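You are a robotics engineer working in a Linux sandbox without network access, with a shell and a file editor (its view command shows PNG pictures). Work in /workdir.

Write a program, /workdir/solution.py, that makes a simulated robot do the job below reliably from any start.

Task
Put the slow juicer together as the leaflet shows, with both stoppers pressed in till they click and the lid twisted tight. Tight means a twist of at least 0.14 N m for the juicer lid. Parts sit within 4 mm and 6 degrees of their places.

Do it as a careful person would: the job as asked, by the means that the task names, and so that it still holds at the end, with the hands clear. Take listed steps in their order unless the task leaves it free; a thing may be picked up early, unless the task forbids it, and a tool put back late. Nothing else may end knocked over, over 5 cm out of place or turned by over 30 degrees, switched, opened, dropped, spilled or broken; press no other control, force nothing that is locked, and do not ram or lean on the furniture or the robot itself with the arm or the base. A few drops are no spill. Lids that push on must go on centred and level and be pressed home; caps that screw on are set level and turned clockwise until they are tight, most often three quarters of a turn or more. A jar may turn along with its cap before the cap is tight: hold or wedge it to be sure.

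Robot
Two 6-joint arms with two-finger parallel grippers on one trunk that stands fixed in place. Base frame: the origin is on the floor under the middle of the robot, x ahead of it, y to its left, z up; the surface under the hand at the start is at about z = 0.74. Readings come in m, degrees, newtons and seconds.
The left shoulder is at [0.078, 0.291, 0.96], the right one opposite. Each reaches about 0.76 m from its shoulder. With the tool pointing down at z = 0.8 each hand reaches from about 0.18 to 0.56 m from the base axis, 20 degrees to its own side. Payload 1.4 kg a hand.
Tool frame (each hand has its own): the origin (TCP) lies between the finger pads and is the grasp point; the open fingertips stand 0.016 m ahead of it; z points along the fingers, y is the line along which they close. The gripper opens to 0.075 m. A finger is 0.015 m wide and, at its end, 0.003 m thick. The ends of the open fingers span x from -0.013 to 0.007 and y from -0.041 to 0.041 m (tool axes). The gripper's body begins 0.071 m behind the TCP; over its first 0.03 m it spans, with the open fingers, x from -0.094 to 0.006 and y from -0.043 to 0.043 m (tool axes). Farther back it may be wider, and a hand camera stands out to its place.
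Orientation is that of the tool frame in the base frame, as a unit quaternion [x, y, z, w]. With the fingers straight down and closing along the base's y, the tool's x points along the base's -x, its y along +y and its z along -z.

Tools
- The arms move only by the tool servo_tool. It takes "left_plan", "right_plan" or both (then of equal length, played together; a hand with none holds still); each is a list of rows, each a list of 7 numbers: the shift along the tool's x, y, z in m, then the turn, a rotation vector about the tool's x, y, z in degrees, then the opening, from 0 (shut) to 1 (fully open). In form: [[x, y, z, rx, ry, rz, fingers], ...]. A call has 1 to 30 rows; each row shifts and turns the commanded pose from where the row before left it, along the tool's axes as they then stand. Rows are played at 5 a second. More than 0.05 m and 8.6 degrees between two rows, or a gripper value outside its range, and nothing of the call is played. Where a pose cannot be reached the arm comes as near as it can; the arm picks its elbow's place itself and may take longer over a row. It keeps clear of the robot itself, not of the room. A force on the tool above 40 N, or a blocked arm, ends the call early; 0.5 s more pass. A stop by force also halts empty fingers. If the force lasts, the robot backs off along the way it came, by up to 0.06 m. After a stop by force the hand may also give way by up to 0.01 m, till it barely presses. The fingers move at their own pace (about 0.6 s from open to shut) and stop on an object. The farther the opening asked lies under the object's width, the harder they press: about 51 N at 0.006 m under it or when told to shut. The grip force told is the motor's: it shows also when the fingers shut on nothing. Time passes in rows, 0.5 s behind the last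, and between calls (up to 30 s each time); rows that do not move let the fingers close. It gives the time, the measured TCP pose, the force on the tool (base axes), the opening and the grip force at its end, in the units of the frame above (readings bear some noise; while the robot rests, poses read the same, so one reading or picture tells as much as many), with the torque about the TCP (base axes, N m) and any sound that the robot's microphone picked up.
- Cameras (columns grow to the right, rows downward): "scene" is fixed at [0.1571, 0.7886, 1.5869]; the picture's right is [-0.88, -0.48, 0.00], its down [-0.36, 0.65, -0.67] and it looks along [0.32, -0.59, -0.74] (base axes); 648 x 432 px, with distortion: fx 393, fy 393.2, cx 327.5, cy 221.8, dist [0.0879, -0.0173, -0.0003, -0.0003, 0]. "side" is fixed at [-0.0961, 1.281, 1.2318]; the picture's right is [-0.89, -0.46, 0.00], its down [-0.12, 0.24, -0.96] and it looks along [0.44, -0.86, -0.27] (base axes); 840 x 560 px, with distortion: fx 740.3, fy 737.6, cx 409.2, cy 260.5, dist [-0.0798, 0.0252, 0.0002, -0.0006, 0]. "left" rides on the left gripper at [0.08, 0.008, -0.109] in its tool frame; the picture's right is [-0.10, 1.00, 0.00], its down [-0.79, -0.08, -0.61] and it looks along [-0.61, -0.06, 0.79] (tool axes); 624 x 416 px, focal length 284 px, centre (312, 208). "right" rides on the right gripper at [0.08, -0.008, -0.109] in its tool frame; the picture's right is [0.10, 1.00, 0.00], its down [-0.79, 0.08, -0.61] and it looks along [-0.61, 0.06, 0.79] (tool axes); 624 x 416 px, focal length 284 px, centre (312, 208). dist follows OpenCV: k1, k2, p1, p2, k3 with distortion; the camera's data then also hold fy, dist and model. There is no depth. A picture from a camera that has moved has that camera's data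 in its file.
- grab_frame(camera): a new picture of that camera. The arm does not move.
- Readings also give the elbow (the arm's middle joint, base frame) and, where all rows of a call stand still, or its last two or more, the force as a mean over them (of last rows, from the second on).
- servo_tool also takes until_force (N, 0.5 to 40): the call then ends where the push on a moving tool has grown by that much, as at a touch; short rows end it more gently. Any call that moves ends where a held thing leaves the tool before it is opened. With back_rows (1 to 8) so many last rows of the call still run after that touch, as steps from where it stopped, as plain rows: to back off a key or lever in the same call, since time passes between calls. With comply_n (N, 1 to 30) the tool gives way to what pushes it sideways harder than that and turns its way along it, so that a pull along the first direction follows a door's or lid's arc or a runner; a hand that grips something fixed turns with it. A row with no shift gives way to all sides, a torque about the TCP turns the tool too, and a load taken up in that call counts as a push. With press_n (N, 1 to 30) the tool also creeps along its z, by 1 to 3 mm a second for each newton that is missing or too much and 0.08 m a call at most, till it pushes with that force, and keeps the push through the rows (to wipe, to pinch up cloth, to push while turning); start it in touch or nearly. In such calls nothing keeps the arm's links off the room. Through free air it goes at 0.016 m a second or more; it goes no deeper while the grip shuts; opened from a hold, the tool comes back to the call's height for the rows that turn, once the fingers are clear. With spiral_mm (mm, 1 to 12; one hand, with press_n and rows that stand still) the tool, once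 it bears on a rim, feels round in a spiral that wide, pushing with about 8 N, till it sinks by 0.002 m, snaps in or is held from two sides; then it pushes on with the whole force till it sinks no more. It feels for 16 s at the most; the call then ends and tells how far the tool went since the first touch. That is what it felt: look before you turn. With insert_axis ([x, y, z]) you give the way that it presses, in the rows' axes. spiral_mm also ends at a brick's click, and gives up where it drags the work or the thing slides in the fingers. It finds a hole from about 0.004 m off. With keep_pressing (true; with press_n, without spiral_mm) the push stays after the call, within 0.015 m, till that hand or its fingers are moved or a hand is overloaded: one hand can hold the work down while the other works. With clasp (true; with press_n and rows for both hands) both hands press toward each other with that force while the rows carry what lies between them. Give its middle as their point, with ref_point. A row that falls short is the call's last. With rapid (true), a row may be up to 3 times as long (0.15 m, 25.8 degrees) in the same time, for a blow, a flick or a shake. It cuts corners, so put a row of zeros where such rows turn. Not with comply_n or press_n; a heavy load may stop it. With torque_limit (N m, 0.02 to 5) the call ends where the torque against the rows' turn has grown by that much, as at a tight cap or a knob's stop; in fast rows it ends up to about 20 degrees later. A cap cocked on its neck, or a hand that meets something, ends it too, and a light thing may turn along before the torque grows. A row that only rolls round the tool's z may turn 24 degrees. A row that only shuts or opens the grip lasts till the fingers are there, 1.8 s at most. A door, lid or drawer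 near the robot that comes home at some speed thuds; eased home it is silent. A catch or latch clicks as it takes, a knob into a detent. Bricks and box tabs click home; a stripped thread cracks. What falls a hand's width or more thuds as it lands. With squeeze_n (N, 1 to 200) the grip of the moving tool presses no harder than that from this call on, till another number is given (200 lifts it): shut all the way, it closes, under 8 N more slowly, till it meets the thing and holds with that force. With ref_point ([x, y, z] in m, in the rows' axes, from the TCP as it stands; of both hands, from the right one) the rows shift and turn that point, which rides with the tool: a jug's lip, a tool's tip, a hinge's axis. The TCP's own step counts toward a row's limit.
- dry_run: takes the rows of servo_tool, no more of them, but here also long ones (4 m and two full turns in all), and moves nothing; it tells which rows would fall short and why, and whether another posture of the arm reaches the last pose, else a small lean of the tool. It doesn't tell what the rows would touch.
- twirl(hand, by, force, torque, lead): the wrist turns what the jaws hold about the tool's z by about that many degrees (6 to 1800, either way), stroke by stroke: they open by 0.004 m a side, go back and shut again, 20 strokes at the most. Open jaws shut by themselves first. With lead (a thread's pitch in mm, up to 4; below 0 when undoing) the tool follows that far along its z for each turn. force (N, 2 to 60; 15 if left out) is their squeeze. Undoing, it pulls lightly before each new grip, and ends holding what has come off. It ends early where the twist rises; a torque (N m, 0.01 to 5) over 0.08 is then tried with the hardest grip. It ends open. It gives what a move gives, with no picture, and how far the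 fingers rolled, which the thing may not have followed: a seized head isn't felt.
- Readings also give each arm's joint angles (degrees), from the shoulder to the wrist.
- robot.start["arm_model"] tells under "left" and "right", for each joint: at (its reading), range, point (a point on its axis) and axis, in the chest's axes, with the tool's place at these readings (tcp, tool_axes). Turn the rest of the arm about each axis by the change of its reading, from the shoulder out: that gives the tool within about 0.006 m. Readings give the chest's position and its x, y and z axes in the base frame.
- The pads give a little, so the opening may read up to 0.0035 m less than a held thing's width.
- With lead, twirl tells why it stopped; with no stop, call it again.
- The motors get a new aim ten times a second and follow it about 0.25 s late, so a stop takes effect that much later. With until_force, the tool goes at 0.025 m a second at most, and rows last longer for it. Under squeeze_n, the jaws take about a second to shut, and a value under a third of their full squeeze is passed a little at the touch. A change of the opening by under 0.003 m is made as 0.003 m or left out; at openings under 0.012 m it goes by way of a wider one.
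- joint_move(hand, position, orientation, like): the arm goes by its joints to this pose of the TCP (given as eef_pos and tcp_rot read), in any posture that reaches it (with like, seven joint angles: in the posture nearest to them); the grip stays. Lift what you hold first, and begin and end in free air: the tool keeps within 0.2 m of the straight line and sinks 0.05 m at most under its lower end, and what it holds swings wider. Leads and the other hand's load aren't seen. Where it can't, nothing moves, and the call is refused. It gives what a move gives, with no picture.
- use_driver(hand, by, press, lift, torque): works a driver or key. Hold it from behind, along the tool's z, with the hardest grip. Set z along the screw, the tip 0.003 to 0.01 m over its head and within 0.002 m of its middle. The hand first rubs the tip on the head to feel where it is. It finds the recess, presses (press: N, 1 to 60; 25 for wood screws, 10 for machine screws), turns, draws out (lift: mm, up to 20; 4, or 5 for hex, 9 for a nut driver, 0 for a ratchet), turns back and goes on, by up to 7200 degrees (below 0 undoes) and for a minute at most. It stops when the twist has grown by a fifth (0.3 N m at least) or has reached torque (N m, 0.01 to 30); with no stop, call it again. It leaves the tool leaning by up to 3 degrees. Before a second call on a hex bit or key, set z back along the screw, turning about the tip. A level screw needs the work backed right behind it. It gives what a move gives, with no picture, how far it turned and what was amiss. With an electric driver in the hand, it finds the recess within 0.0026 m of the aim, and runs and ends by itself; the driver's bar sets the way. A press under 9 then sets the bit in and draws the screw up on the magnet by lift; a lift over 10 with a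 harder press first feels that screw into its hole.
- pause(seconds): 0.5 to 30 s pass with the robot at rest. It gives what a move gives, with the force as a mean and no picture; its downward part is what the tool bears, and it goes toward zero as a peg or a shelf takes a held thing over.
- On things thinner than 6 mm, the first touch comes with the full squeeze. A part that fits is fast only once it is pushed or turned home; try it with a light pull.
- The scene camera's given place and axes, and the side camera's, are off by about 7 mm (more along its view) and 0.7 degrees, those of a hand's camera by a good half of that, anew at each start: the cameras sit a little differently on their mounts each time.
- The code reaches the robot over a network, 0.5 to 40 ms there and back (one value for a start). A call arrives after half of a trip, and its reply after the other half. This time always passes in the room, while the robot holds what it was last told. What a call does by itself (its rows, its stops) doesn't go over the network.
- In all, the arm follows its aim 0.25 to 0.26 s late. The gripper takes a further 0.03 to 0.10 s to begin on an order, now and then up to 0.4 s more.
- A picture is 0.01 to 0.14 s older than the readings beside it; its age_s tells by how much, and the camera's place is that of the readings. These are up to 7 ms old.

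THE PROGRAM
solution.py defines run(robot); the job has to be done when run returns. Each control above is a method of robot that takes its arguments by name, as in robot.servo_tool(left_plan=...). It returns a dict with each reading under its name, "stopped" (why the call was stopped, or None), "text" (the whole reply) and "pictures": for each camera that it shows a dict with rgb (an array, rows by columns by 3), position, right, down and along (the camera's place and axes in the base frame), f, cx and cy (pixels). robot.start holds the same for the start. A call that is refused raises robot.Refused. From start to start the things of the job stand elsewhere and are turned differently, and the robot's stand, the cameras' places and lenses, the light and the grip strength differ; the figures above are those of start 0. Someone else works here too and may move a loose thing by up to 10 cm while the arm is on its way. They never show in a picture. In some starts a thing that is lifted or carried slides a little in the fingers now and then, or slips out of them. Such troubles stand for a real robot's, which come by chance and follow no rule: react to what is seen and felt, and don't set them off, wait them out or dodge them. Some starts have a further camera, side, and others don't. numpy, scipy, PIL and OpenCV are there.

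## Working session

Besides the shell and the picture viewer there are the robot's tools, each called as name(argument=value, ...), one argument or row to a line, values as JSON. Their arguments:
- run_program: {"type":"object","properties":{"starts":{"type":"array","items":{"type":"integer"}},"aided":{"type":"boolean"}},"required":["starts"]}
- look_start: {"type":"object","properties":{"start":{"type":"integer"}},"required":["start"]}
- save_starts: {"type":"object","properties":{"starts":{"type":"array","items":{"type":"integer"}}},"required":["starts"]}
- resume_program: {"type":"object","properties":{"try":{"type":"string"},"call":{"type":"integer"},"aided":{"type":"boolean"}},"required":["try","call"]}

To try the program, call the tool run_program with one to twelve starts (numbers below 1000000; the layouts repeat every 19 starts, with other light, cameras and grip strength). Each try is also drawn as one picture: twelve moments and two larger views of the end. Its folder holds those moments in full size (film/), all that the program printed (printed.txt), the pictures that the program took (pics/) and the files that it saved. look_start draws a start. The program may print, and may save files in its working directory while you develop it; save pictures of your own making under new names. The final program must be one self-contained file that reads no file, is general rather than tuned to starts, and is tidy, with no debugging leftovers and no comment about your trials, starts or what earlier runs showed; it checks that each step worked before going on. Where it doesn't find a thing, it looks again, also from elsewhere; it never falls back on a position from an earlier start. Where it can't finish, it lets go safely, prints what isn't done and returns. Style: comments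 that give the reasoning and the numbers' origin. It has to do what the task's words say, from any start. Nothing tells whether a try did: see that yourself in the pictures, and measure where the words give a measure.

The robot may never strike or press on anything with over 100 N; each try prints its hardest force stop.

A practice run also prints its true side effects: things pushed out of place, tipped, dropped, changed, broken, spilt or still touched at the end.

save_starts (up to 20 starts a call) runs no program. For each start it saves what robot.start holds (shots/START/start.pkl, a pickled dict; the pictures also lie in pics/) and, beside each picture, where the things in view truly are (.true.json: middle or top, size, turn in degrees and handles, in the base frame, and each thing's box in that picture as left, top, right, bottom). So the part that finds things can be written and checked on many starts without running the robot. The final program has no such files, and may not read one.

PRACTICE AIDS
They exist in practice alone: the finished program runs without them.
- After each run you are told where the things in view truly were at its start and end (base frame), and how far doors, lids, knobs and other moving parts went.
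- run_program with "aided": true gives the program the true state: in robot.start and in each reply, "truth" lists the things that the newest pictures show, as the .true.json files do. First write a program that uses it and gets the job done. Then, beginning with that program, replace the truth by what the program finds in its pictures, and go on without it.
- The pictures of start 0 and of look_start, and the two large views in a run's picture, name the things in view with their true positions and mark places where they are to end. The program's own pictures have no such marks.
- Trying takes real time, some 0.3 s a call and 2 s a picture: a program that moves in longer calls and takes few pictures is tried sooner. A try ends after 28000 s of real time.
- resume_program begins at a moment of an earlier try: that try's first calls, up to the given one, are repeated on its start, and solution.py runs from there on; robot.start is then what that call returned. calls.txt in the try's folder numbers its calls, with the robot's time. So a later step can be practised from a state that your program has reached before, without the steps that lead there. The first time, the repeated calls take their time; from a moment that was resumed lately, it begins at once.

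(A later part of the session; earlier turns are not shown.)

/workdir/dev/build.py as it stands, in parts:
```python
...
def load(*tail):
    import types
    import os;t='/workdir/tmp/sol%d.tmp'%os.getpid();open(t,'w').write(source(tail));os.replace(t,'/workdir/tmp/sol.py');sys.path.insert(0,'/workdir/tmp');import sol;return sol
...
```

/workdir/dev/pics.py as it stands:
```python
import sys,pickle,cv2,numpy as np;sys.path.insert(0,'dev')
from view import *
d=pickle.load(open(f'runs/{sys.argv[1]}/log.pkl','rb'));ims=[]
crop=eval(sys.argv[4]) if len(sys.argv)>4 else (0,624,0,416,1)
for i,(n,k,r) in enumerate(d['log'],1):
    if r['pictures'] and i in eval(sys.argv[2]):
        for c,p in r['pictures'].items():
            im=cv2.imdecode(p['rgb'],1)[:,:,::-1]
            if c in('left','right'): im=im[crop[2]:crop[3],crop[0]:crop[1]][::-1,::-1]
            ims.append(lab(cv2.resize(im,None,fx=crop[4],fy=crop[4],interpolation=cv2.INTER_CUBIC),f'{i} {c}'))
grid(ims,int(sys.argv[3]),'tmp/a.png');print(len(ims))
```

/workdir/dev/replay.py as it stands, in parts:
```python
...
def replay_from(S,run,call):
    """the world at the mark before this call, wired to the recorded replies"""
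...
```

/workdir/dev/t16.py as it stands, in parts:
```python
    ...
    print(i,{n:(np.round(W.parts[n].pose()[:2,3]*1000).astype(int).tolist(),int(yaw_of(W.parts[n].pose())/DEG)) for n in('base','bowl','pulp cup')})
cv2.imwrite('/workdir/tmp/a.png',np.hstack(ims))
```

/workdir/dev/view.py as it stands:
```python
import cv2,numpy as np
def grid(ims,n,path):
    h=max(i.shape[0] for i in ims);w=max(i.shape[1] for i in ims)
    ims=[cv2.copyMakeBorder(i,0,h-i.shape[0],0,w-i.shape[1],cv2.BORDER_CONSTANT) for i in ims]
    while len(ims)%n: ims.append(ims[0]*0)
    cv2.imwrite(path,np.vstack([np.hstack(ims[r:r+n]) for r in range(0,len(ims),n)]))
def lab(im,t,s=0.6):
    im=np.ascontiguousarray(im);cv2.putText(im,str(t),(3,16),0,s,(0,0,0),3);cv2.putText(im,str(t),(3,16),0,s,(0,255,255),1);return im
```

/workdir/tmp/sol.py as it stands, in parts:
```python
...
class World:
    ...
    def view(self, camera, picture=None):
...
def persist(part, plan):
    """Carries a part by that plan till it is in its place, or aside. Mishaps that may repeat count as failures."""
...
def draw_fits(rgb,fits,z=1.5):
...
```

```bash
cd /workdir/dev && cat > t52.py <<'E'
# replays a step from its mark and draws the watched part's fits at some calls
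import sys;from build import load;from replay import *;from view import *
S=load('aid','rec');run=sys.argv[1];calls=eval(sys.argv[2]);crop=eval(sys.argv[3]);ims=[]
W,R,part=replay_from(S,run,min(calls))
_fit=S.World.fit_part
def fit(s,view,p,loose=0,shaded=False):
    f=_fit(s,view,p,loose,shaded)
    if p is part and R.n in calls:
        rgb=cv2.imdecode(R.d['log'][R.n-1][2]['pictures'][view.name]['rgb'],1);z=crop[4]
        ims.append(lab(S.draw_fits(rgb,[f],z)[int(crop[2]*z):int(crop[3]*z),int(crop[0]*z):int(crop[1]*z)][::-1,::-1],'%d q%.2f'%(R.n,f.quality)))
    if R.n>max(calls): grid(ims,min(len(ims),4),'/workdir/tmp/a.png');sys.exit()
    return f
S.World.fit_part=fit;S.persist(part,S.plan_carry)
E
cd ..; python3 dev/pics.py 036_start18 "[140,144,147,152,157,173,188,208]" 4 "(170,450,0,300,1.4)"
```

```text
8
```

View /workdir/tmp/a.png

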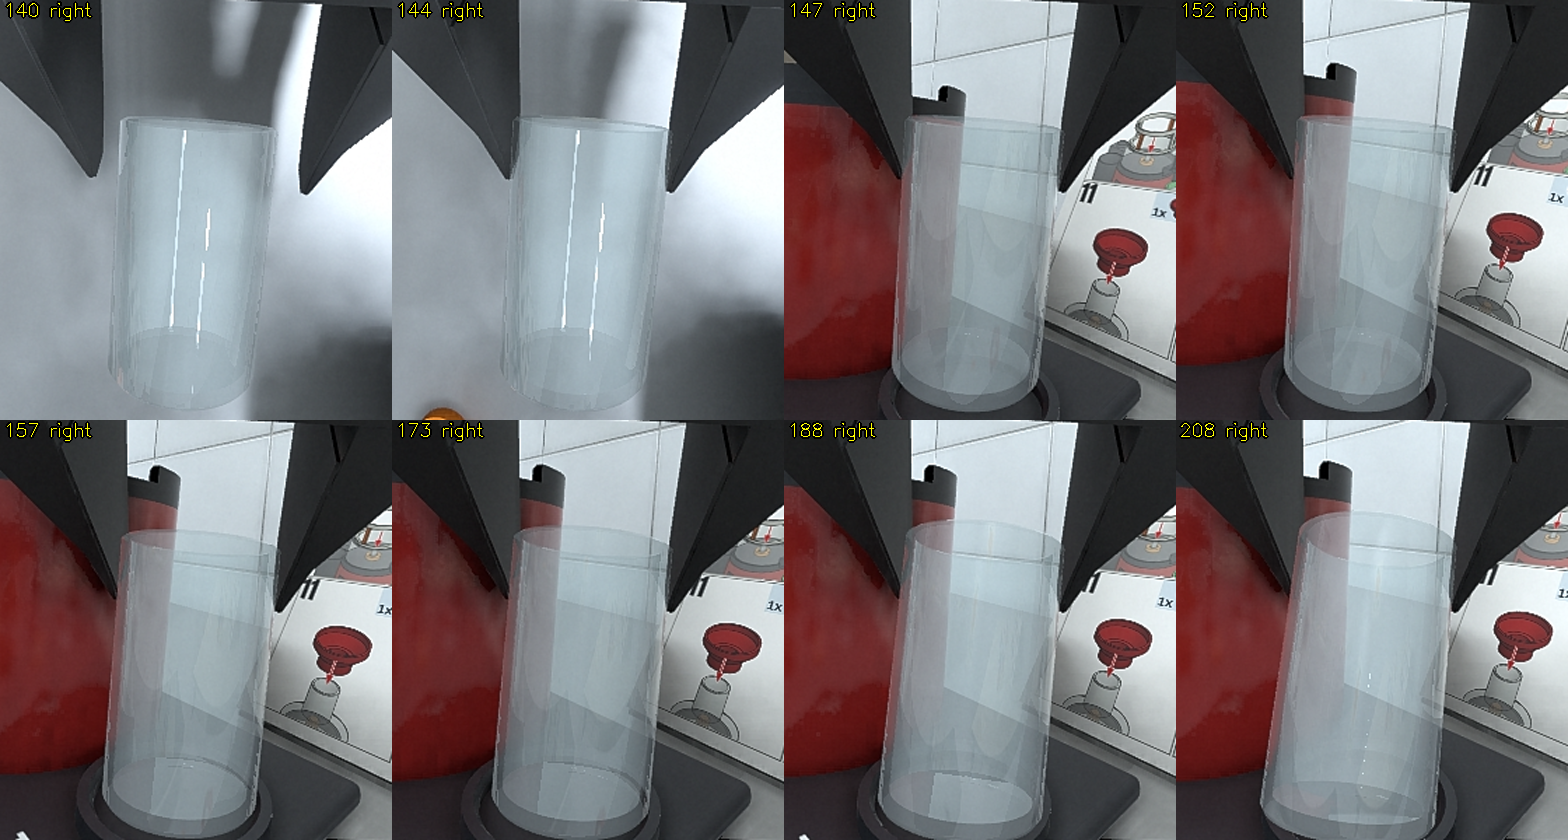

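```bash
cd /workdir && wc -l src/*.py && cat src/b_shapes.py
```

```text
   112 src/a_math.py
   260 src/b_shapes.py
   159 src/c_arm.py
   218 src/d_vision.py
   186 src/e_world.py
   188 src/e_xfind.py
   213 src/f_hand.py
   215 src/g_plan.py
   143 src/h_look.py
   241 src/i_job.py
   114 src/j_base.py
    95 src/k_run.py
  2144 total

# ---------------------------------------------------------------------------
# Shapes. They serve to predict edges in a picture and to keep clear of things.
# ---------------------------------------------------------------------------

# Brightness and two colour differences, so that a coloured edge stands out from a shadow's.
OPPONENT = np.array([[1 / 3, 1 / 3, 1 / 3], [0.7, -0.7, 0], [0.35, 0.35, -0.7]])
# The paints as the cameras show them (red, green, blue) where the table reads 0.5.
GREY, BLACK, RED, ORANGE, GREEN, WHITE, BROWN, MESH, STEEL, CLEAR = range(10)
PAINT = np.array([(.5, .5, .5), (.2, .2, .2), (.58, .14, .14), (.85, .5, .14), (.22, .55, .24),
                  (.82, .82, .79), (.42, .25, .14), (.42, .43, .45), (.4, .4, .4), (.5, .53, .52)]) @ OPPONENT.T


class Shape:
    """Turned surfaces and boxes, given in mm from the middle of the thing's foot."""
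    CELL = 0.5 * MM
    FAR = 0.1  # distances are worked out up to this far

    def __init__(self, lean=0, yaws=(0,), margin=0):
        self.cones, self.boxes, self.notches, self.fields = [], [], [], {}
        self.radius = self.height = 0.0
        self.stance = turn(X, -lean * DEG)  # how it stands on the table
        self.yaws = np.array(yaws) * DEG  # the turns at which it looks different
        self.margin = margin * MM  # how much farther the arms, but for their cameras, keep off it

    def lathe(self, paint, *profile, x=0, sharp=True):
        """Turns a line of (radius, height) points about an upright axis. Only sharp ones give edges."""
        points = np.array(profile) * MM
        self.cones += [(x * MM, *a, *b, paint, sharp) for a, b in zip(points, points[1:])]
        self.radius = max(self.radius, abs(x) * MM + points[:, 0].max())
        self.height = max(self.height, points[:, 1].max())
        return self

    def box(self, paint, *spans):
        corners = np.sort(np.transpose(spans), 0) * MM
        self.boxes.append((corners, paint))
        self.radius = max(self.radius, norm(abs(corners[:, :2]).max(0)))
        self.height = max(self.height, corners[1, 2])
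        return self

    def notch(self, *spans):
        self.notches.append(np.sort(np.transpose(spans), 0) * MM)
        return self

    def in_notch(self, points):
        inside = np.zeros(len(points), bool)
        for low, high in self.notches:
            inside |= np.all((points > low) & (points < high), -1)
        return inside

    def ball(self):
        return np.array([0, 0, self.height / 2]), np.hypot(self.radius, self.height / 2)

    @cached_property
    def skin(self):
        """Points about a centimetre apart on all turned surfaces and box edges."""
        points = [self.outline(np.array([1.0, 0, 0]), 0.01)[0]]
        for x, r0, z0, r1, z1, _, sharp in self.cones:
            for r, z in np.linspace((r0, z0), (r1, z1), int(abs(z1 - z0) / 0.015) + 2)[1:-1 if sharp else None]:
                angle = np.arange(0, 2 * np.pi, 0.012 / max(r, MM))
                points.append(np.c_[x + r * np.cos(angle), r * np.sin(angle), np.full(len(angle), z)])
        return np.vstack(points)

    @cached_property
    def corners(self):
        bounds = np.array([self.skin.min(0) - self.margin, self.skin.max(0) + self.margin])
        return np.array([bounds[pick, range(3)] for pick in np.ndindex(2, 2, 2)])

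    @cached_property
    def falls(self):
        """Its other ways to lie on the table: on each side of its outline that has its middle over it."""
        profile = np.array([cone[1:5] for cone in self.cones if cone[0] == 0]).reshape(-1, 2)
        hull, middle, poses = footprint(np.r_[profile, profile * [-1, 1]])[:, 0], self.skin.mean(0), []
        for a, b in zip(hull, np.roll(hull, -1, 0)):
            along = unit(b - a)
            if a[0] > 0 and b[1] > 0 and -3 * MM < (middle[1:] - a) @ along < norm(b - a) + 3 * MM:
                pose = turn(X, -np.arctan2(along[1], along[0]))
                pose = shift(0, -apply(pose, middle)[Y], -apply(pose, (0, *a))[Z]) @ pose
                poses += [pose @ turn(Z, roll) for roll in (self.yaws[::2] if along[1] else [0])]
        return [pose for pose in poses if apply(pose, self.skin)[:, Z].min() > -2 * MM]

    def cast(self, eye, rays):
        """Depth, paint, upward share of the normal and face number of each ray's first opaque hit."""
        hits = np.tile([np.inf, GREY, 0, -1], (len(rays), 1))

        def take(depth, valid, paint, upward, face):
            i = np.flatnonzero(valid & (depth > 0) & (depth < hits[:, 0]))
            if self.notches:
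                i = i[~self.in_notch(eye + rays[i] * depth[i, None])]
            for column, value in enumerate((depth, paint, upward, face)):
                hits[i, column] = value[i] if np.ndim(value) else value

        dx, dy, dz = rays.T
        with np.errstate(all="ignore"):
            for face, (x, r0, z0, r1, z1, paint, _) in enumerate(self.cones):
                ex, ey = eye[0] - x, eye[1]
                if paint == CLEAR:
                    continue
                if z0 == z1:
                    t = (z0 - eye[2]) / dz
                    r = np.hypot(ex + t * dx, ey + t * dy)
                    take(t, (r - r0) * (r - r1) <= 0, paint, np.sign(eye[2] - z0), face)
                    continue
                slope = (r1 - r0) / (z1 - z0)
                r_eye, dr = r0 + slope * (eye[2] - z0), slope * dz
                a, b = dx * dx + dy * dy - dr * dr, ex * dx + ey * dy - r_eye * dr
                root = np.sqrt(b * b - a * (ex * ex + ey * ey - r_eye * r_eye))
                for sign in (-1, 1):
                    t = (sign * root - b) / a
                    z = eye[2] + t * dz
                    take(t, (z - z0) * (z - z1) <= 0, paint, sign * slope / np.hypot(1, slope), face)
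            for k, (corners, paint) in enumerate(self.boxes):
                t = (corners[:, None] - eye) / rays
                enter, axis = t.min(0).max(1), t.min(0).argmax(1)
                take(enter, enter < t.max(0).min(1), paint, -np.sign(dz) * (axis == Z), 100 + 3 * k + axis)
        return hits

    def outline(self, eye, spacing):
        """Points, tangents and paints along all rims, box edges and the sides as seen from the eye."""
        pieces, rims = [], {}

        def line(a, b, paint):
            n = int(np.ceil(norm(b - a) / spacing))
            points = a + np.outer((np.arange(n) + 0.5) / n, b - a)
            pieces.append(np.c_[points, np.tile([*unit(b - a), paint], (n, 1))])

        for x, r0, z0, r1, z1, paint, sharp in self.cones:
            if not sharp:
                continue
            rims.setdefault((x, r0, z0), paint)
            rims.setdefault((x, r1, z1), paint)
            if z0 != z1:
                cosine = (r0 + (r1 - r0) / (z1 - z0) * (eye[2] - z0)) / np.hypot(eye[0] - x, eye[1])
                for sign in (-1, 1) if abs(cosine) < 0.95 else ():
                    angle = np.arctan2(eye[1], eye[0] - x) + sign * np.arccos(cosine)
                    out = np.array([np.cos(angle), np.sin(angle), 0])
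                    line([x, 0, z0] + r0 * out, [x, 0, z1] + r1 * out, paint)
        for (x, r, z), paint in rims.items():
            angle = np.linspace(0, 2 * np.pi, int(np.ceil(2 * np.pi * r / spacing)), endpoint=False)
            c, s, one = np.cos(angle), np.sin(angle), np.ones_like(angle)
            pieces.append(np.c_[x + r * c, r * s, z * one, -s, c, 0 * one, paint * one])
        for corners, paint in self.boxes:
            for pick in np.ndindex(2, 2, 2):
                for axis in np.flatnonzero(np.array(pick) == 0):
                    start = corners[pick, range(3)]
                    line(start, np.where(np.arange(3) == axis, corners[1], start), paint)
        table = np.vstack(pieces)
        table = table[~self.in_notch(table[:, :3])]
        return table[:, :3], table[:, 3:6], table[:, 6].astype(int)

    def distance(self, points):
        """How far the points are from the surface; turned surfaces are looked up by radius and height."""
        if self.cones and not self.fields:
            size = ((np.array([self.height + 2 * self.FAR, self.radius + self.FAR])) / self.CELL).astype(int)
            for axis in {cone[0] for cone in self.cones}:
                drawing = np.ones(size, np.uint8)
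                for _, *ends, _, _ in (cone for cone in self.cones if cone[0] == axis):
                    cells = np.round((np.reshape(ends, (2, 2)) + [0, self.FAR]) / self.CELL).astype(int)
                    cv2.line(drawing, *map(tuple, cells.tolist()), 0)
                drawing = cv2.morphologyEx(drawing, cv2.MORPH_OPEN, np.ones((9, 9)))  # fills the walls
                self.fields[axis] = cv2.distanceTransform(drawing, cv2.DIST_L2, 5) * self.CELL
        nearest = np.full(len(points), self.FAR + self.margin)
        for axis, field in self.fields.items():
            row = np.clip((points[:, 2] + self.FAR) / self.CELL + 0.5, 0, field.shape[0] - 1)
            column = np.minimum(np.hypot(points[:, 0] - axis, points[:, 1]) / self.CELL + 0.5, field.shape[1] - 1)
            nearest = np.minimum(nearest, field[row.astype(int), column.astype(int)])
        for (low, high), _ in self.boxes:
            nearest = np.minimum(nearest, norm(points - np.clip(points, low, high), axis=1))
        return nearest


def make_shapes():
    """The parts' sizes, from fitting these very shapes to close pictures of them from all sides."""
    def cup(paint):
        return (Shape().lathe(paint, (25, 0), (28.35, 85), (25.3, 85))
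                .lathe(paint, (25.3, 85), (22.5, 3), (0, 3), sharp=False))

    # On base and bowl, -x is the pulp side with the wide spout and +x the juice side.
    base = (Shape(yaws=range(0, 180, 10)).box(BLACK, (-134, 134), (-68.8, 68.8), (0, 9.9))
            .lathe(RED, (59.7, 9.9), (59.7, 116.2))
            .lathe(BLACK, (59.7, 116.2), (59.7, 131.9), (55.5, 131.9), (55.5, 125), (6.9, 125))
            .lathe(STEEL, (6.9, 125), (6.9, 135.2), (5.2, 135.2), (5.2, 157), (0, 157)))
    bowl = (Shape(yaws=range(0, 180, 10)).lathe(CLEAR, (54, 0), (54, 58), (51.2, 58))
            .lathe(CLEAR, (51.2, 58), (51.2, 3), (9, 3), sharp=False))
    cage = (Shape(yaws=range(0, 180, 20)).lathe(WHITE, (49.3, 53), (49.3, 66), (45.3, 66), (45.3, 53), (49.3, 53))
            .lathe(WHITE, (49.4, 0), (49.4, 7.8), (44.3, 7.8), (44.3, 0)))
    for side, spout in ((-1, 16.7), (1, 11.6)):
        base.lathe(BLACK, (31.4, 9.9), (31.4, 15.9), (27.4, 15.9), (27.4, 9.9), x=98.6 * side)
        base.notch((40 * side, 70 * side), (-spout - 2.5, spout + 2.5), (125.3, 140))
        bowl.box(BLACK, (53 * side, 99.4 * side), (-spout, spout), (0, 18.9))
        bowl.lathe(BLACK, (11.9, 18.9), (11.9, 27.3), (8.1, 27.3), (8.1, 18.9), x=79.9 * side)
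        cage.box(WHITE, (45.2 * side, 48.3 * side), (-3.9, 3.9), (7.8, 53))
        cage.box(ORANGE, (-3.9, 3.9), (45.2 * side, 48.3 * side), (7.8, 53))
    return {
        "base": base, "bowl": bowl, "cage": cage, "pulp cup": cup(BLACK), "juice cup": cup(CLEAR),
        "sieve": (Shape().lathe(MESH, (18.3, 0), (20.6, 13.8))
                  .lathe(GREEN, (20.6, 13.8), (28.8, 13.8), (28.8, 25), (25.2, 25), (20.5, 13.9))
                  .lathe(MESH, (20.5, 13.9), (17.3, 1), (0, 1), sharp=False)),
        "seal": Shape().lathe(ORANGE, (13.9, 0), (13.9, 7.6), (7.7, 7.6), (7.7, 0)),
        "screen": (Shape().lathe(BLACK, (29.4, 0), (29.4, 5)).lathe(MESH, (29.4, 5), (42.9, 63.9))
                   .lathe(BLACK, (42.9, 63.9), (43, 78), (39.3, 78))
                   .lathe(BLACK, (39.3, 78), (39.3, 63.9), (27.4, 5), (16, 5), sharp=False)),
        "auger": (Shape().lathe(BROWN, (20.8, 0), (20.8, 5))
                  .lathe(BROWN, (20.8, 5), (29, 45), (27, 54), (8.8, 68), sharp=False)
                  .lathe(BROWN, (8.8, 68), (8.8, 86), (7, 88), (0, 88))),
        "stopper": Shape().lathe(ORANGE, (7, 0), (7, 6.3), (11.7, 6.3), (11.7, 18.3), (10.6, 20), (0, 20)),
        "lid": (Shape().lathe(BLACK, (58, 0), (58, 12.7), (54.1, 12.7), (54.1, 0))
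                .lathe(CLEAR, (50.7, 12.7), (50.7, 39.7), (21.2, 57.8), (21.2, 105), (18, 105))),
        "hopper": (Shape().lathe(RED, (25, 0), (25, 15.4), (42.3, 33.3), (42.3, 44), (38.6, 44))
                   .lathe(RED, (38.6, 44), (38.6, 35), (19, 15.4), (19, 0), sharp=False)),
        "pusher": Shape().lathe(BLACK, (16.6, 0), (16.6, 52), (21.9, 52), (21.9, 55.5), (11.8, 55.5),
                                (11.8, 91.2), (8.9, 96), (0, 96)),
        # The leaflet leans back and faces the robot. Its black panel tells it from the walls.
        "leaflet": (Shape(lean=30, yaws=range(-130, -49, 5)).box(WHITE, (-210, 210), (0, 4), (4, 306))
                    .box(BLACK, (87, 195), (-0.5, 0), (23, 80)).box(RED, (123, 159), (-1, 0), (34, 70))
                    .box(BLACK, (-5, 42), (-0.5, 0), (24, 62)).box(RED, (-176, -146), (-0.5, 0), (48, 70))),
        # The robot's own slab and mast, measured in the room cameras' pictures, from table height.
        # The arm's own guard halts it about 2 cm before them.
        "stand": (Shape(margin=20).box(BLACK, (-85, 155), (-435, 435), (58, 130))
                  .box(BLACK, (-85, -15), (-35, 35), (130, 900))),
    }


SHAPES = make_shapes()


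# A way to hold a part, in mm: the width between the pads, the height of the fingertips' lowest point, the radius of
# the wall that is pinched (0: across the whole part) and how far the pads go past the part's middle.
Hold = namedtuple("Hold", "width lowest wall past", defaults=(0, 0))
# Of several holds the first is the surest; the later ones are for the end of the reach or for tight places.
CUP_HOLDS = [Hold(56.5, 63), Hold(3, 70, wall=26.8), Hold(56.5, 70, past=-4), Hold(3, 76.5, wall=26.8),
             Hold(56.5, 77, past=-3)]
SIEVE_HOLDS = [Hold(57.6, 15), Hold(57.6, 15.5, past=-4)]
BOWL_HOLDS = [Hold(3, 39, wall=52.6), Hold(3, 44, wall=52.6, past=-4), Hold(3, 48, wall=52.6, past=-4)]
SEAL_HOLDS = [Hold(24.5, 1, past=1), Hold(24.5, 2.5, past=2)]
RING_HOLDS = [Hold(4, 11.5, wall=29.4)]  # the low rings on the base's tray
STOPPER_HOLDS = [Hold(23.4, 9.5), Hold(23.4, 10.5, past=4)]  # 3 mm over the collar, which would take the push

# One step of the leaflet, in mm. The part ends on a support, at (x, z) in that one's axes. On its way down it has
# to be over everything at "over" and centred at "entry" above that seat; at "rest" it stops unless it is pushed or
# turned. Its turn on the seat counts up to "period" degrees. The squeeze is in N.
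Step = namedtuple("Step", "support x z over entry rest period squeeze holds")
STEPS = {
    "pulp cup": Step("base", -98.6, 12, 4, 4, 0, 10, 20, CUP_HOLDS),
    "juice cup": Step("base", 98.6, 12, 4, 4, 0, 10, 20, CUP_HOLDS),
    "sieve": Step("juice cup", 0, 71.2, 14, 2, 0, 10, 20, SIEVE_HOLDS),
    "bowl": Step("base", 0, 125, 32, 32, 0, 360, 40, BOWL_HOLDS),
    "seal": Step("base", 0, 129, 55, 29, 23, 10, 3, SEAL_HOLDS),  # more squeeze would press it oval
    "cage": Step("bowl", 0, 4, 55, 55, 0, 180, 30, [Hold(4, 56.5, wall=47.3)]),
    "screen": Step("bowl", 0, 4, 66, 29, 0, 10, 30, [Hold(3.7, 67.5, wall=41.1)]),
    "auger": Step("base", 0, 137, 70, 21, 15, 10, 40, [Hold(17.6, 71)]),
    "pulp stopper": Step("bowl", -79.9, 21.3, 6.3, 6.3, 2, 10, 40, STOPPER_HOLDS),
    "juice stopper": Step("bowl", 79.9, 21.3, 6.3, 6.3, 2, 10, 40, STOPPER_HOLDS),
    "lid": Step("bowl", 0, 50, 50, 20, 4, 10, 30, [Hold(42.4, 78)]),
    "hopper": Step("lid", 0, 90, 15, 15, 0, 10, 30, [Hold(3.7, 34.5, wall=40.4)]),
    "pusher": Step("hopper", 0, -34, 78, 49, 0, 10, 30, [Hold(23.6, 76)]),
}
FALLEN_HOLDS = {"auger": [Hold(55, 32)], "pusher": [Hold(33.2, 25)], "hopper": [Hold(50, 1)]}  # by the body
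TWISTED = ("auger", "lid")
STICKING = ("seal", "lid")  # half way home, these can't simply be lifted off again
```

```bash
cd /workdir && cat src/i_job.py
```

```text
# ---------------------------------------------------------------------------
# Taking, carrying and leaving a part.
# ---------------------------------------------------------------------------

# How far a part may shift as the fingers shut or open, and between two looks on its seat.
IN_HAND, SEATED = spread(1.5, 1.5, 1.5, 1.5), spread(1, 1, 1, 1)


def confirm(hand, part):
    """Updates a standing part's pose from the hand's camera, which may also show that it has gone."""
    fit = hand.look(part)
    if fit.support > 15 and not fit.good and fit.quality < 0.38:  # any edges at all: a bare place gives up to 0.31
        raise Lost(f"the {part.name} isn't where it was")


def inspect(hand, part):
    """Finds how a part has come to rest, from other sides if the hand's first picture shows too little of it."""
    world, others = part.world, look_round(part, part.pose(), 0.14, 3)
    fits = (world.study(view, part) for view in chain([world.view(hand.name)], others))
    if not any(fit.good and fit.support > 20 for fit in fits):
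        raise Lost(f"the {part.name} isn't where it was put")


def confirm_held(hand, part):
    """Updates a held part's pose. It may have slid a good way, or out of the fingers."""
    if hand.gap < 1.2 * MM:  # the thinnest wall reads 2.5 mm
        raise Dropped(f"the {part.name} isn't in the fingers")
    if not hand.look(part).good:
        hand.world.fit_part(hand.world.view(hand.name), part, 7)


def approach(part, carry, spare):
    """Brings the open hand to where it is to grip."""
    hand = carry.hand
    if not np.isfinite(carry.cost):
        raise NoWay(f"no hand can take the {part.name} to its place")
    go_to(hand.other, *PARKED)
    hand.opening = opening_for(carry.grip, spare)
    hand.travel(hand.joints_for(backed_off(carry.grasp(part), 50 * MM))[0])
    # Someone may move the part up to the last moment, so there is a look before each move and before the grip.
    confirm(hand, part)
    check_table(hand)
    for distances in (24,), (9, 0):
        for distance in distances:
            hand.steer(backed_off(carry.grasp(part), distance * MM))
        confirm(hand, part)
    if hand.line_up(carry.grasp(part), 1.5 * MM) > 4 * MM:
        raise Trouble(f"the {hand.name} hand doesn't get to the {part.name}")


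def shut_on(part, carry, squeeze):
    hand, opening = carry.hand, carry.hand.opening
    hand.fingers(0, squeeze_n=squeeze)
    if hand.gap < 1.2 * MM or not -4 * MM < hand.gap - carry.grip.width < 5 * MM:  # the pads give by up to 3.5 mm
        hand.fingers(opening)
        raise Lost(f"the fingers have missed the {part.name}")


def take(part, carry):
    hand = carry.hand
    approach(part, carry, spare_for(part))
    shut_on(part, carry, part.step.squeeze)
    part.put(part.pose(), IN_HAND, hand)
    hand.load = part


def descend(part, carry, rest):
    """Lowers the held part to that height over its goal. False if it is held up sooner.

    The force reading is mostly friction, so a touch is told by the tool staying behind. In steps of 6 mm the
    soft arm then presses with some 10 N."""
    start, end = carry.height(part), rest - 1.5 * MM
    for height in np.linspace(start, end, int(np.ceil(abs(start - end) / (6 * MM))) + 1)[1:]:
        carry.hand.slide(carry.tool(part, height))
        if carry.height(part) > height + 4 * MM:
            carry.hand.wiggle()
            if carry.height(part) > height + 4 * MM:
                break
    confirm_held(carry.hand, part)
    return carry.height(part) < rest + 2.5 * MM and lean_of(inv(carry.goal(part)) @ part.pose()) < 8 * DEG


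# Where a part is tried if it is held up on a rim, in mm from where its seat is seen. The fits leave 1 to 2 mm.
TRIES = [(0, 0), (0, 0)] + [(radius * np.cos(angle), radius * np.sin(angle)) for radius, count in ((1.8, 5), (3.6, 9))
                            for angle in np.arange(count) * 4 * np.pi / count]


def bring(part, carry):
    """Lifts the held part, carries it to its goal and lowers it there; on its seat, also pushes or turns it home."""
    hand, step = carry.hand, part.step
    over, entry, rest = np.array([step.over, step.entry, step.rest] if carry.spot is None else [20, 3, 0]) * MM
    hand.back_off(lift_for(part), raised)
    confirm_held(hand, part)
    hand.travel(hand.joints_for(carry.tool(part, over + 15 * MM))[0])
    confirm_held(hand, part)
    check_table(hand)
    hand.steer(carry.tool(part, entry + 11 * MM))
    pushes = 0
    for x, y in TRIES:
        attempt = carry._replace(aside=(x * MM, y * MM))
        hand.steer(attempt.tool(part, entry + 7 * MM))
        confirm_held(hand, part)
        if hand.line_up(attempt.tool(part, entry + 3 * MM), 1 * MM, level=True) > 5 * MM:
            break  # something holds the hand off
        if not descend(part, attempt, rest):
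            entry = min(entry, carry.height(part))
        elif carry.spot is not None or finish(part, carry):
            return
        else:
            pushes += 1
        hand.back_off(6 * MM, raised)
        if pushes == 3:  # then the grip is more likely at fault than the place
            break
    raise Trouble(f"the {part.name} doesn't go down")


def let_go(part, carry):
    hand, pose = carry.hand, part.pose()
    hand.relax()
    hand.fingers(opening_for(carry.grip, 5 * MM))
    hand.load = None
    if carry.spot is None:
        part.put(pose, spread(1.5, 2.5, 1.5, 1.5), part.world.parts[part.step.support], SEATED)
    elif lean_of(carry.spot) > 20 * DEG:
        part.put(pose, 3 * LYING, play=LYING)
    else:
        part.put(shift(*pose[:2, 3], TABLE) @ turn(Z, yaw_of(pose)), spread(2, 0.15, 0.15, 2), play=STANDING)


# ---------------------------------------------------------------------------
# The parts that need more than setting down.
# ---------------------------------------------------------------------------

def push_seal_home(part, carry):
    """The seal is tight all the way down the shaft. Pushed off its middle it cocks, so it stays in the grip."""
    hand = carry.hand
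    hand.fingers(0, squeeze_n=30)
    if hand.gap < 22 * MM:  # it is squashed flat unless it is on the shaft
        hand.fingers(0, squeeze_n=part.step.squeeze)
        return False
    for force in 6, 10, 14, 20, 26, 32:
        hand.slide(carry.tool(part, max(carry.height(part) - 8 * MM, 0)), pace=4 * MM, push=(0, 0, -force))
        if hand.force[Z] > 25:  # the most that a push fit takes
            break
    return True


def click_stopper(part, carry):
    """Pushed straight down, a spout tips the bowl from 11 N on. So the push leans toward the bowl's foot, and
    the sideways share comes first, as it has to take up the bowl's play."""
    world, hand = part.world, carry.hand
    clicks, inward = world.clicks, unit((world.parts["bowl"].pose() - seat_of(part))[:3, 3] * [1, 1, 0])
    for across, down in (8, 4), (10, 11), (11, 16), (13, 21), (16, 26), (19, 32):
        hand.slide(carry.tool(part, 0), pace=3 * MM, push=across * inward - [0, 0, down])
        part.done = world.clicks > clicks
        if part.done or norm(hand.force) > 30:
            break
    return part.done


def strokes(part, carry, stride, push, count):
    """Turns the held part clockwise under a light push and yields at each stride; regrips where the arm ends."""
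    hand = carry.hand
    grasp = inv(shift(*part.pose()[:3, 3])) @ hand.pose()
    part.put(part.pose(), IN_HAND, part.world.parts[part.step.support])

    def tool(angle):
        return shift(*part.pose()[:3, 3]) @ turn(Z, -angle) @ grasp

    def farthest(angle, way):
        """The angle up to which the hand can turn that way, with some room left for new estimates."""
        angles = angle + way * np.arange(2, 41) * 5 * DEG
        q, room = hand.joints_for(tool(angles))
        free = (room > 3 * DEG) & (hand.clearance(q, opening_for(carry.grip, 5 * MM)) > 1 * MM)
        return np.r_[angle, angles][np.cumprod(free).sum()]

    first = 0
    for _ in range(count):
        last = farthest(first, 1)
        angles = np.linspace(first, last, int(np.ceil((last - first) / stride)) + 1)
        for angle, advance in zip(angles, np.diff(angles, prepend=first)):
            hand.slide(tool(angle), push=(0, 0, -push))
            part.turned += advance
            yield
        hand.relax()
        hand.fingers(opening_for(carry.grip, 5 * MM))
        first = farthest(last, -1)
        hand.play(hand.aim_for(tool(last + (first - last) * share)) for share in eased((last - first) / (5 * DEG)))
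        hand.look(part)
        hand.line_up(tool(first), 1.5 * MM)
        hand.fingers(0, squeeze_n=part.step.squeeze)


def key_auger(part, carry):
    """The auger's socket is a hexagon: it drops onto the shaft once in 60 degrees."""
    hand, top = carry.hand, carry.hand.pose()[Z, 3]
    grasp = part.pose()[:3, 3] - hand.pose()[:3, 3]
    for _ in strokes(part, carry, 7 * DEG, 6, 4):
        if hand.pose()[Z, 3] < top - 4 * MM:
            part.put(raised(part.pose(), hand.pose()[Z, 3] + grasp[Z] - part.pose()[Z, 3]), IN_HAND, hand)
            carry = carry._replace(yaw=yaw_of(inv(seat_of(part)) @ part.pose()))
            descend(part, carry, 0)
            hand.slide(carry.tool(part, 0), push=(0, 0, -10))
            return True
    raise Trouble("the auger doesn't drop onto the shaft")


def tighten_lid(part, carry):
    """The thread runs at under 0.1 N m for half a turn and then ends hard.

    Beyond that the fingers slip on the chute and tip the bowl, hence the short strides and the stop at once."""
    hand, binding = carry.hand, 0
    for _ in strokes(part, carry, 8 * DEG, 3, 10):
        twist = hand.torque + np.cross(hand.pose()[:3, 3] - part.pose()[:3, 3], hand.force)
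        # The 0.14 N m asked for, and the joints' friction of up to 0.15 N m that the reading may include.
        hard = twist[Z] > 0.38
        if hard and part.turned > 135 * DEG:
            part.done = True
            return True
        binding = binding + 1 if hard else 0
        if binding == 3:
            raise Trouble("the lid binds before the end of its thread")
    raise Trouble("the lid doesn't get tight")


FINISH = {"seal": push_seal_home, "auger": key_auger, "pulp stopper": click_stopper, "juice stopper": click_stopper,
          "lid": tighten_lid}
FELT = ("pulp stopper", "juice stopper", "lid")  # a picture can't tell that these are home


def finish(part, carry):
    """Pushes or turns a part home if it needs that. False if it doesn't go in here."""
    if part.name in FINISH:
        if not FINISH[part.name](part, carry):
            return False
        # Under such a load the arm bends by up to a centimetre, which its readings don't show.
        height = 0 if part.done else max(offset_of(part)[Z], 0)
        part.put(raised(seat_of(part), height), IN_HAND, carry.hand)
    return True
```

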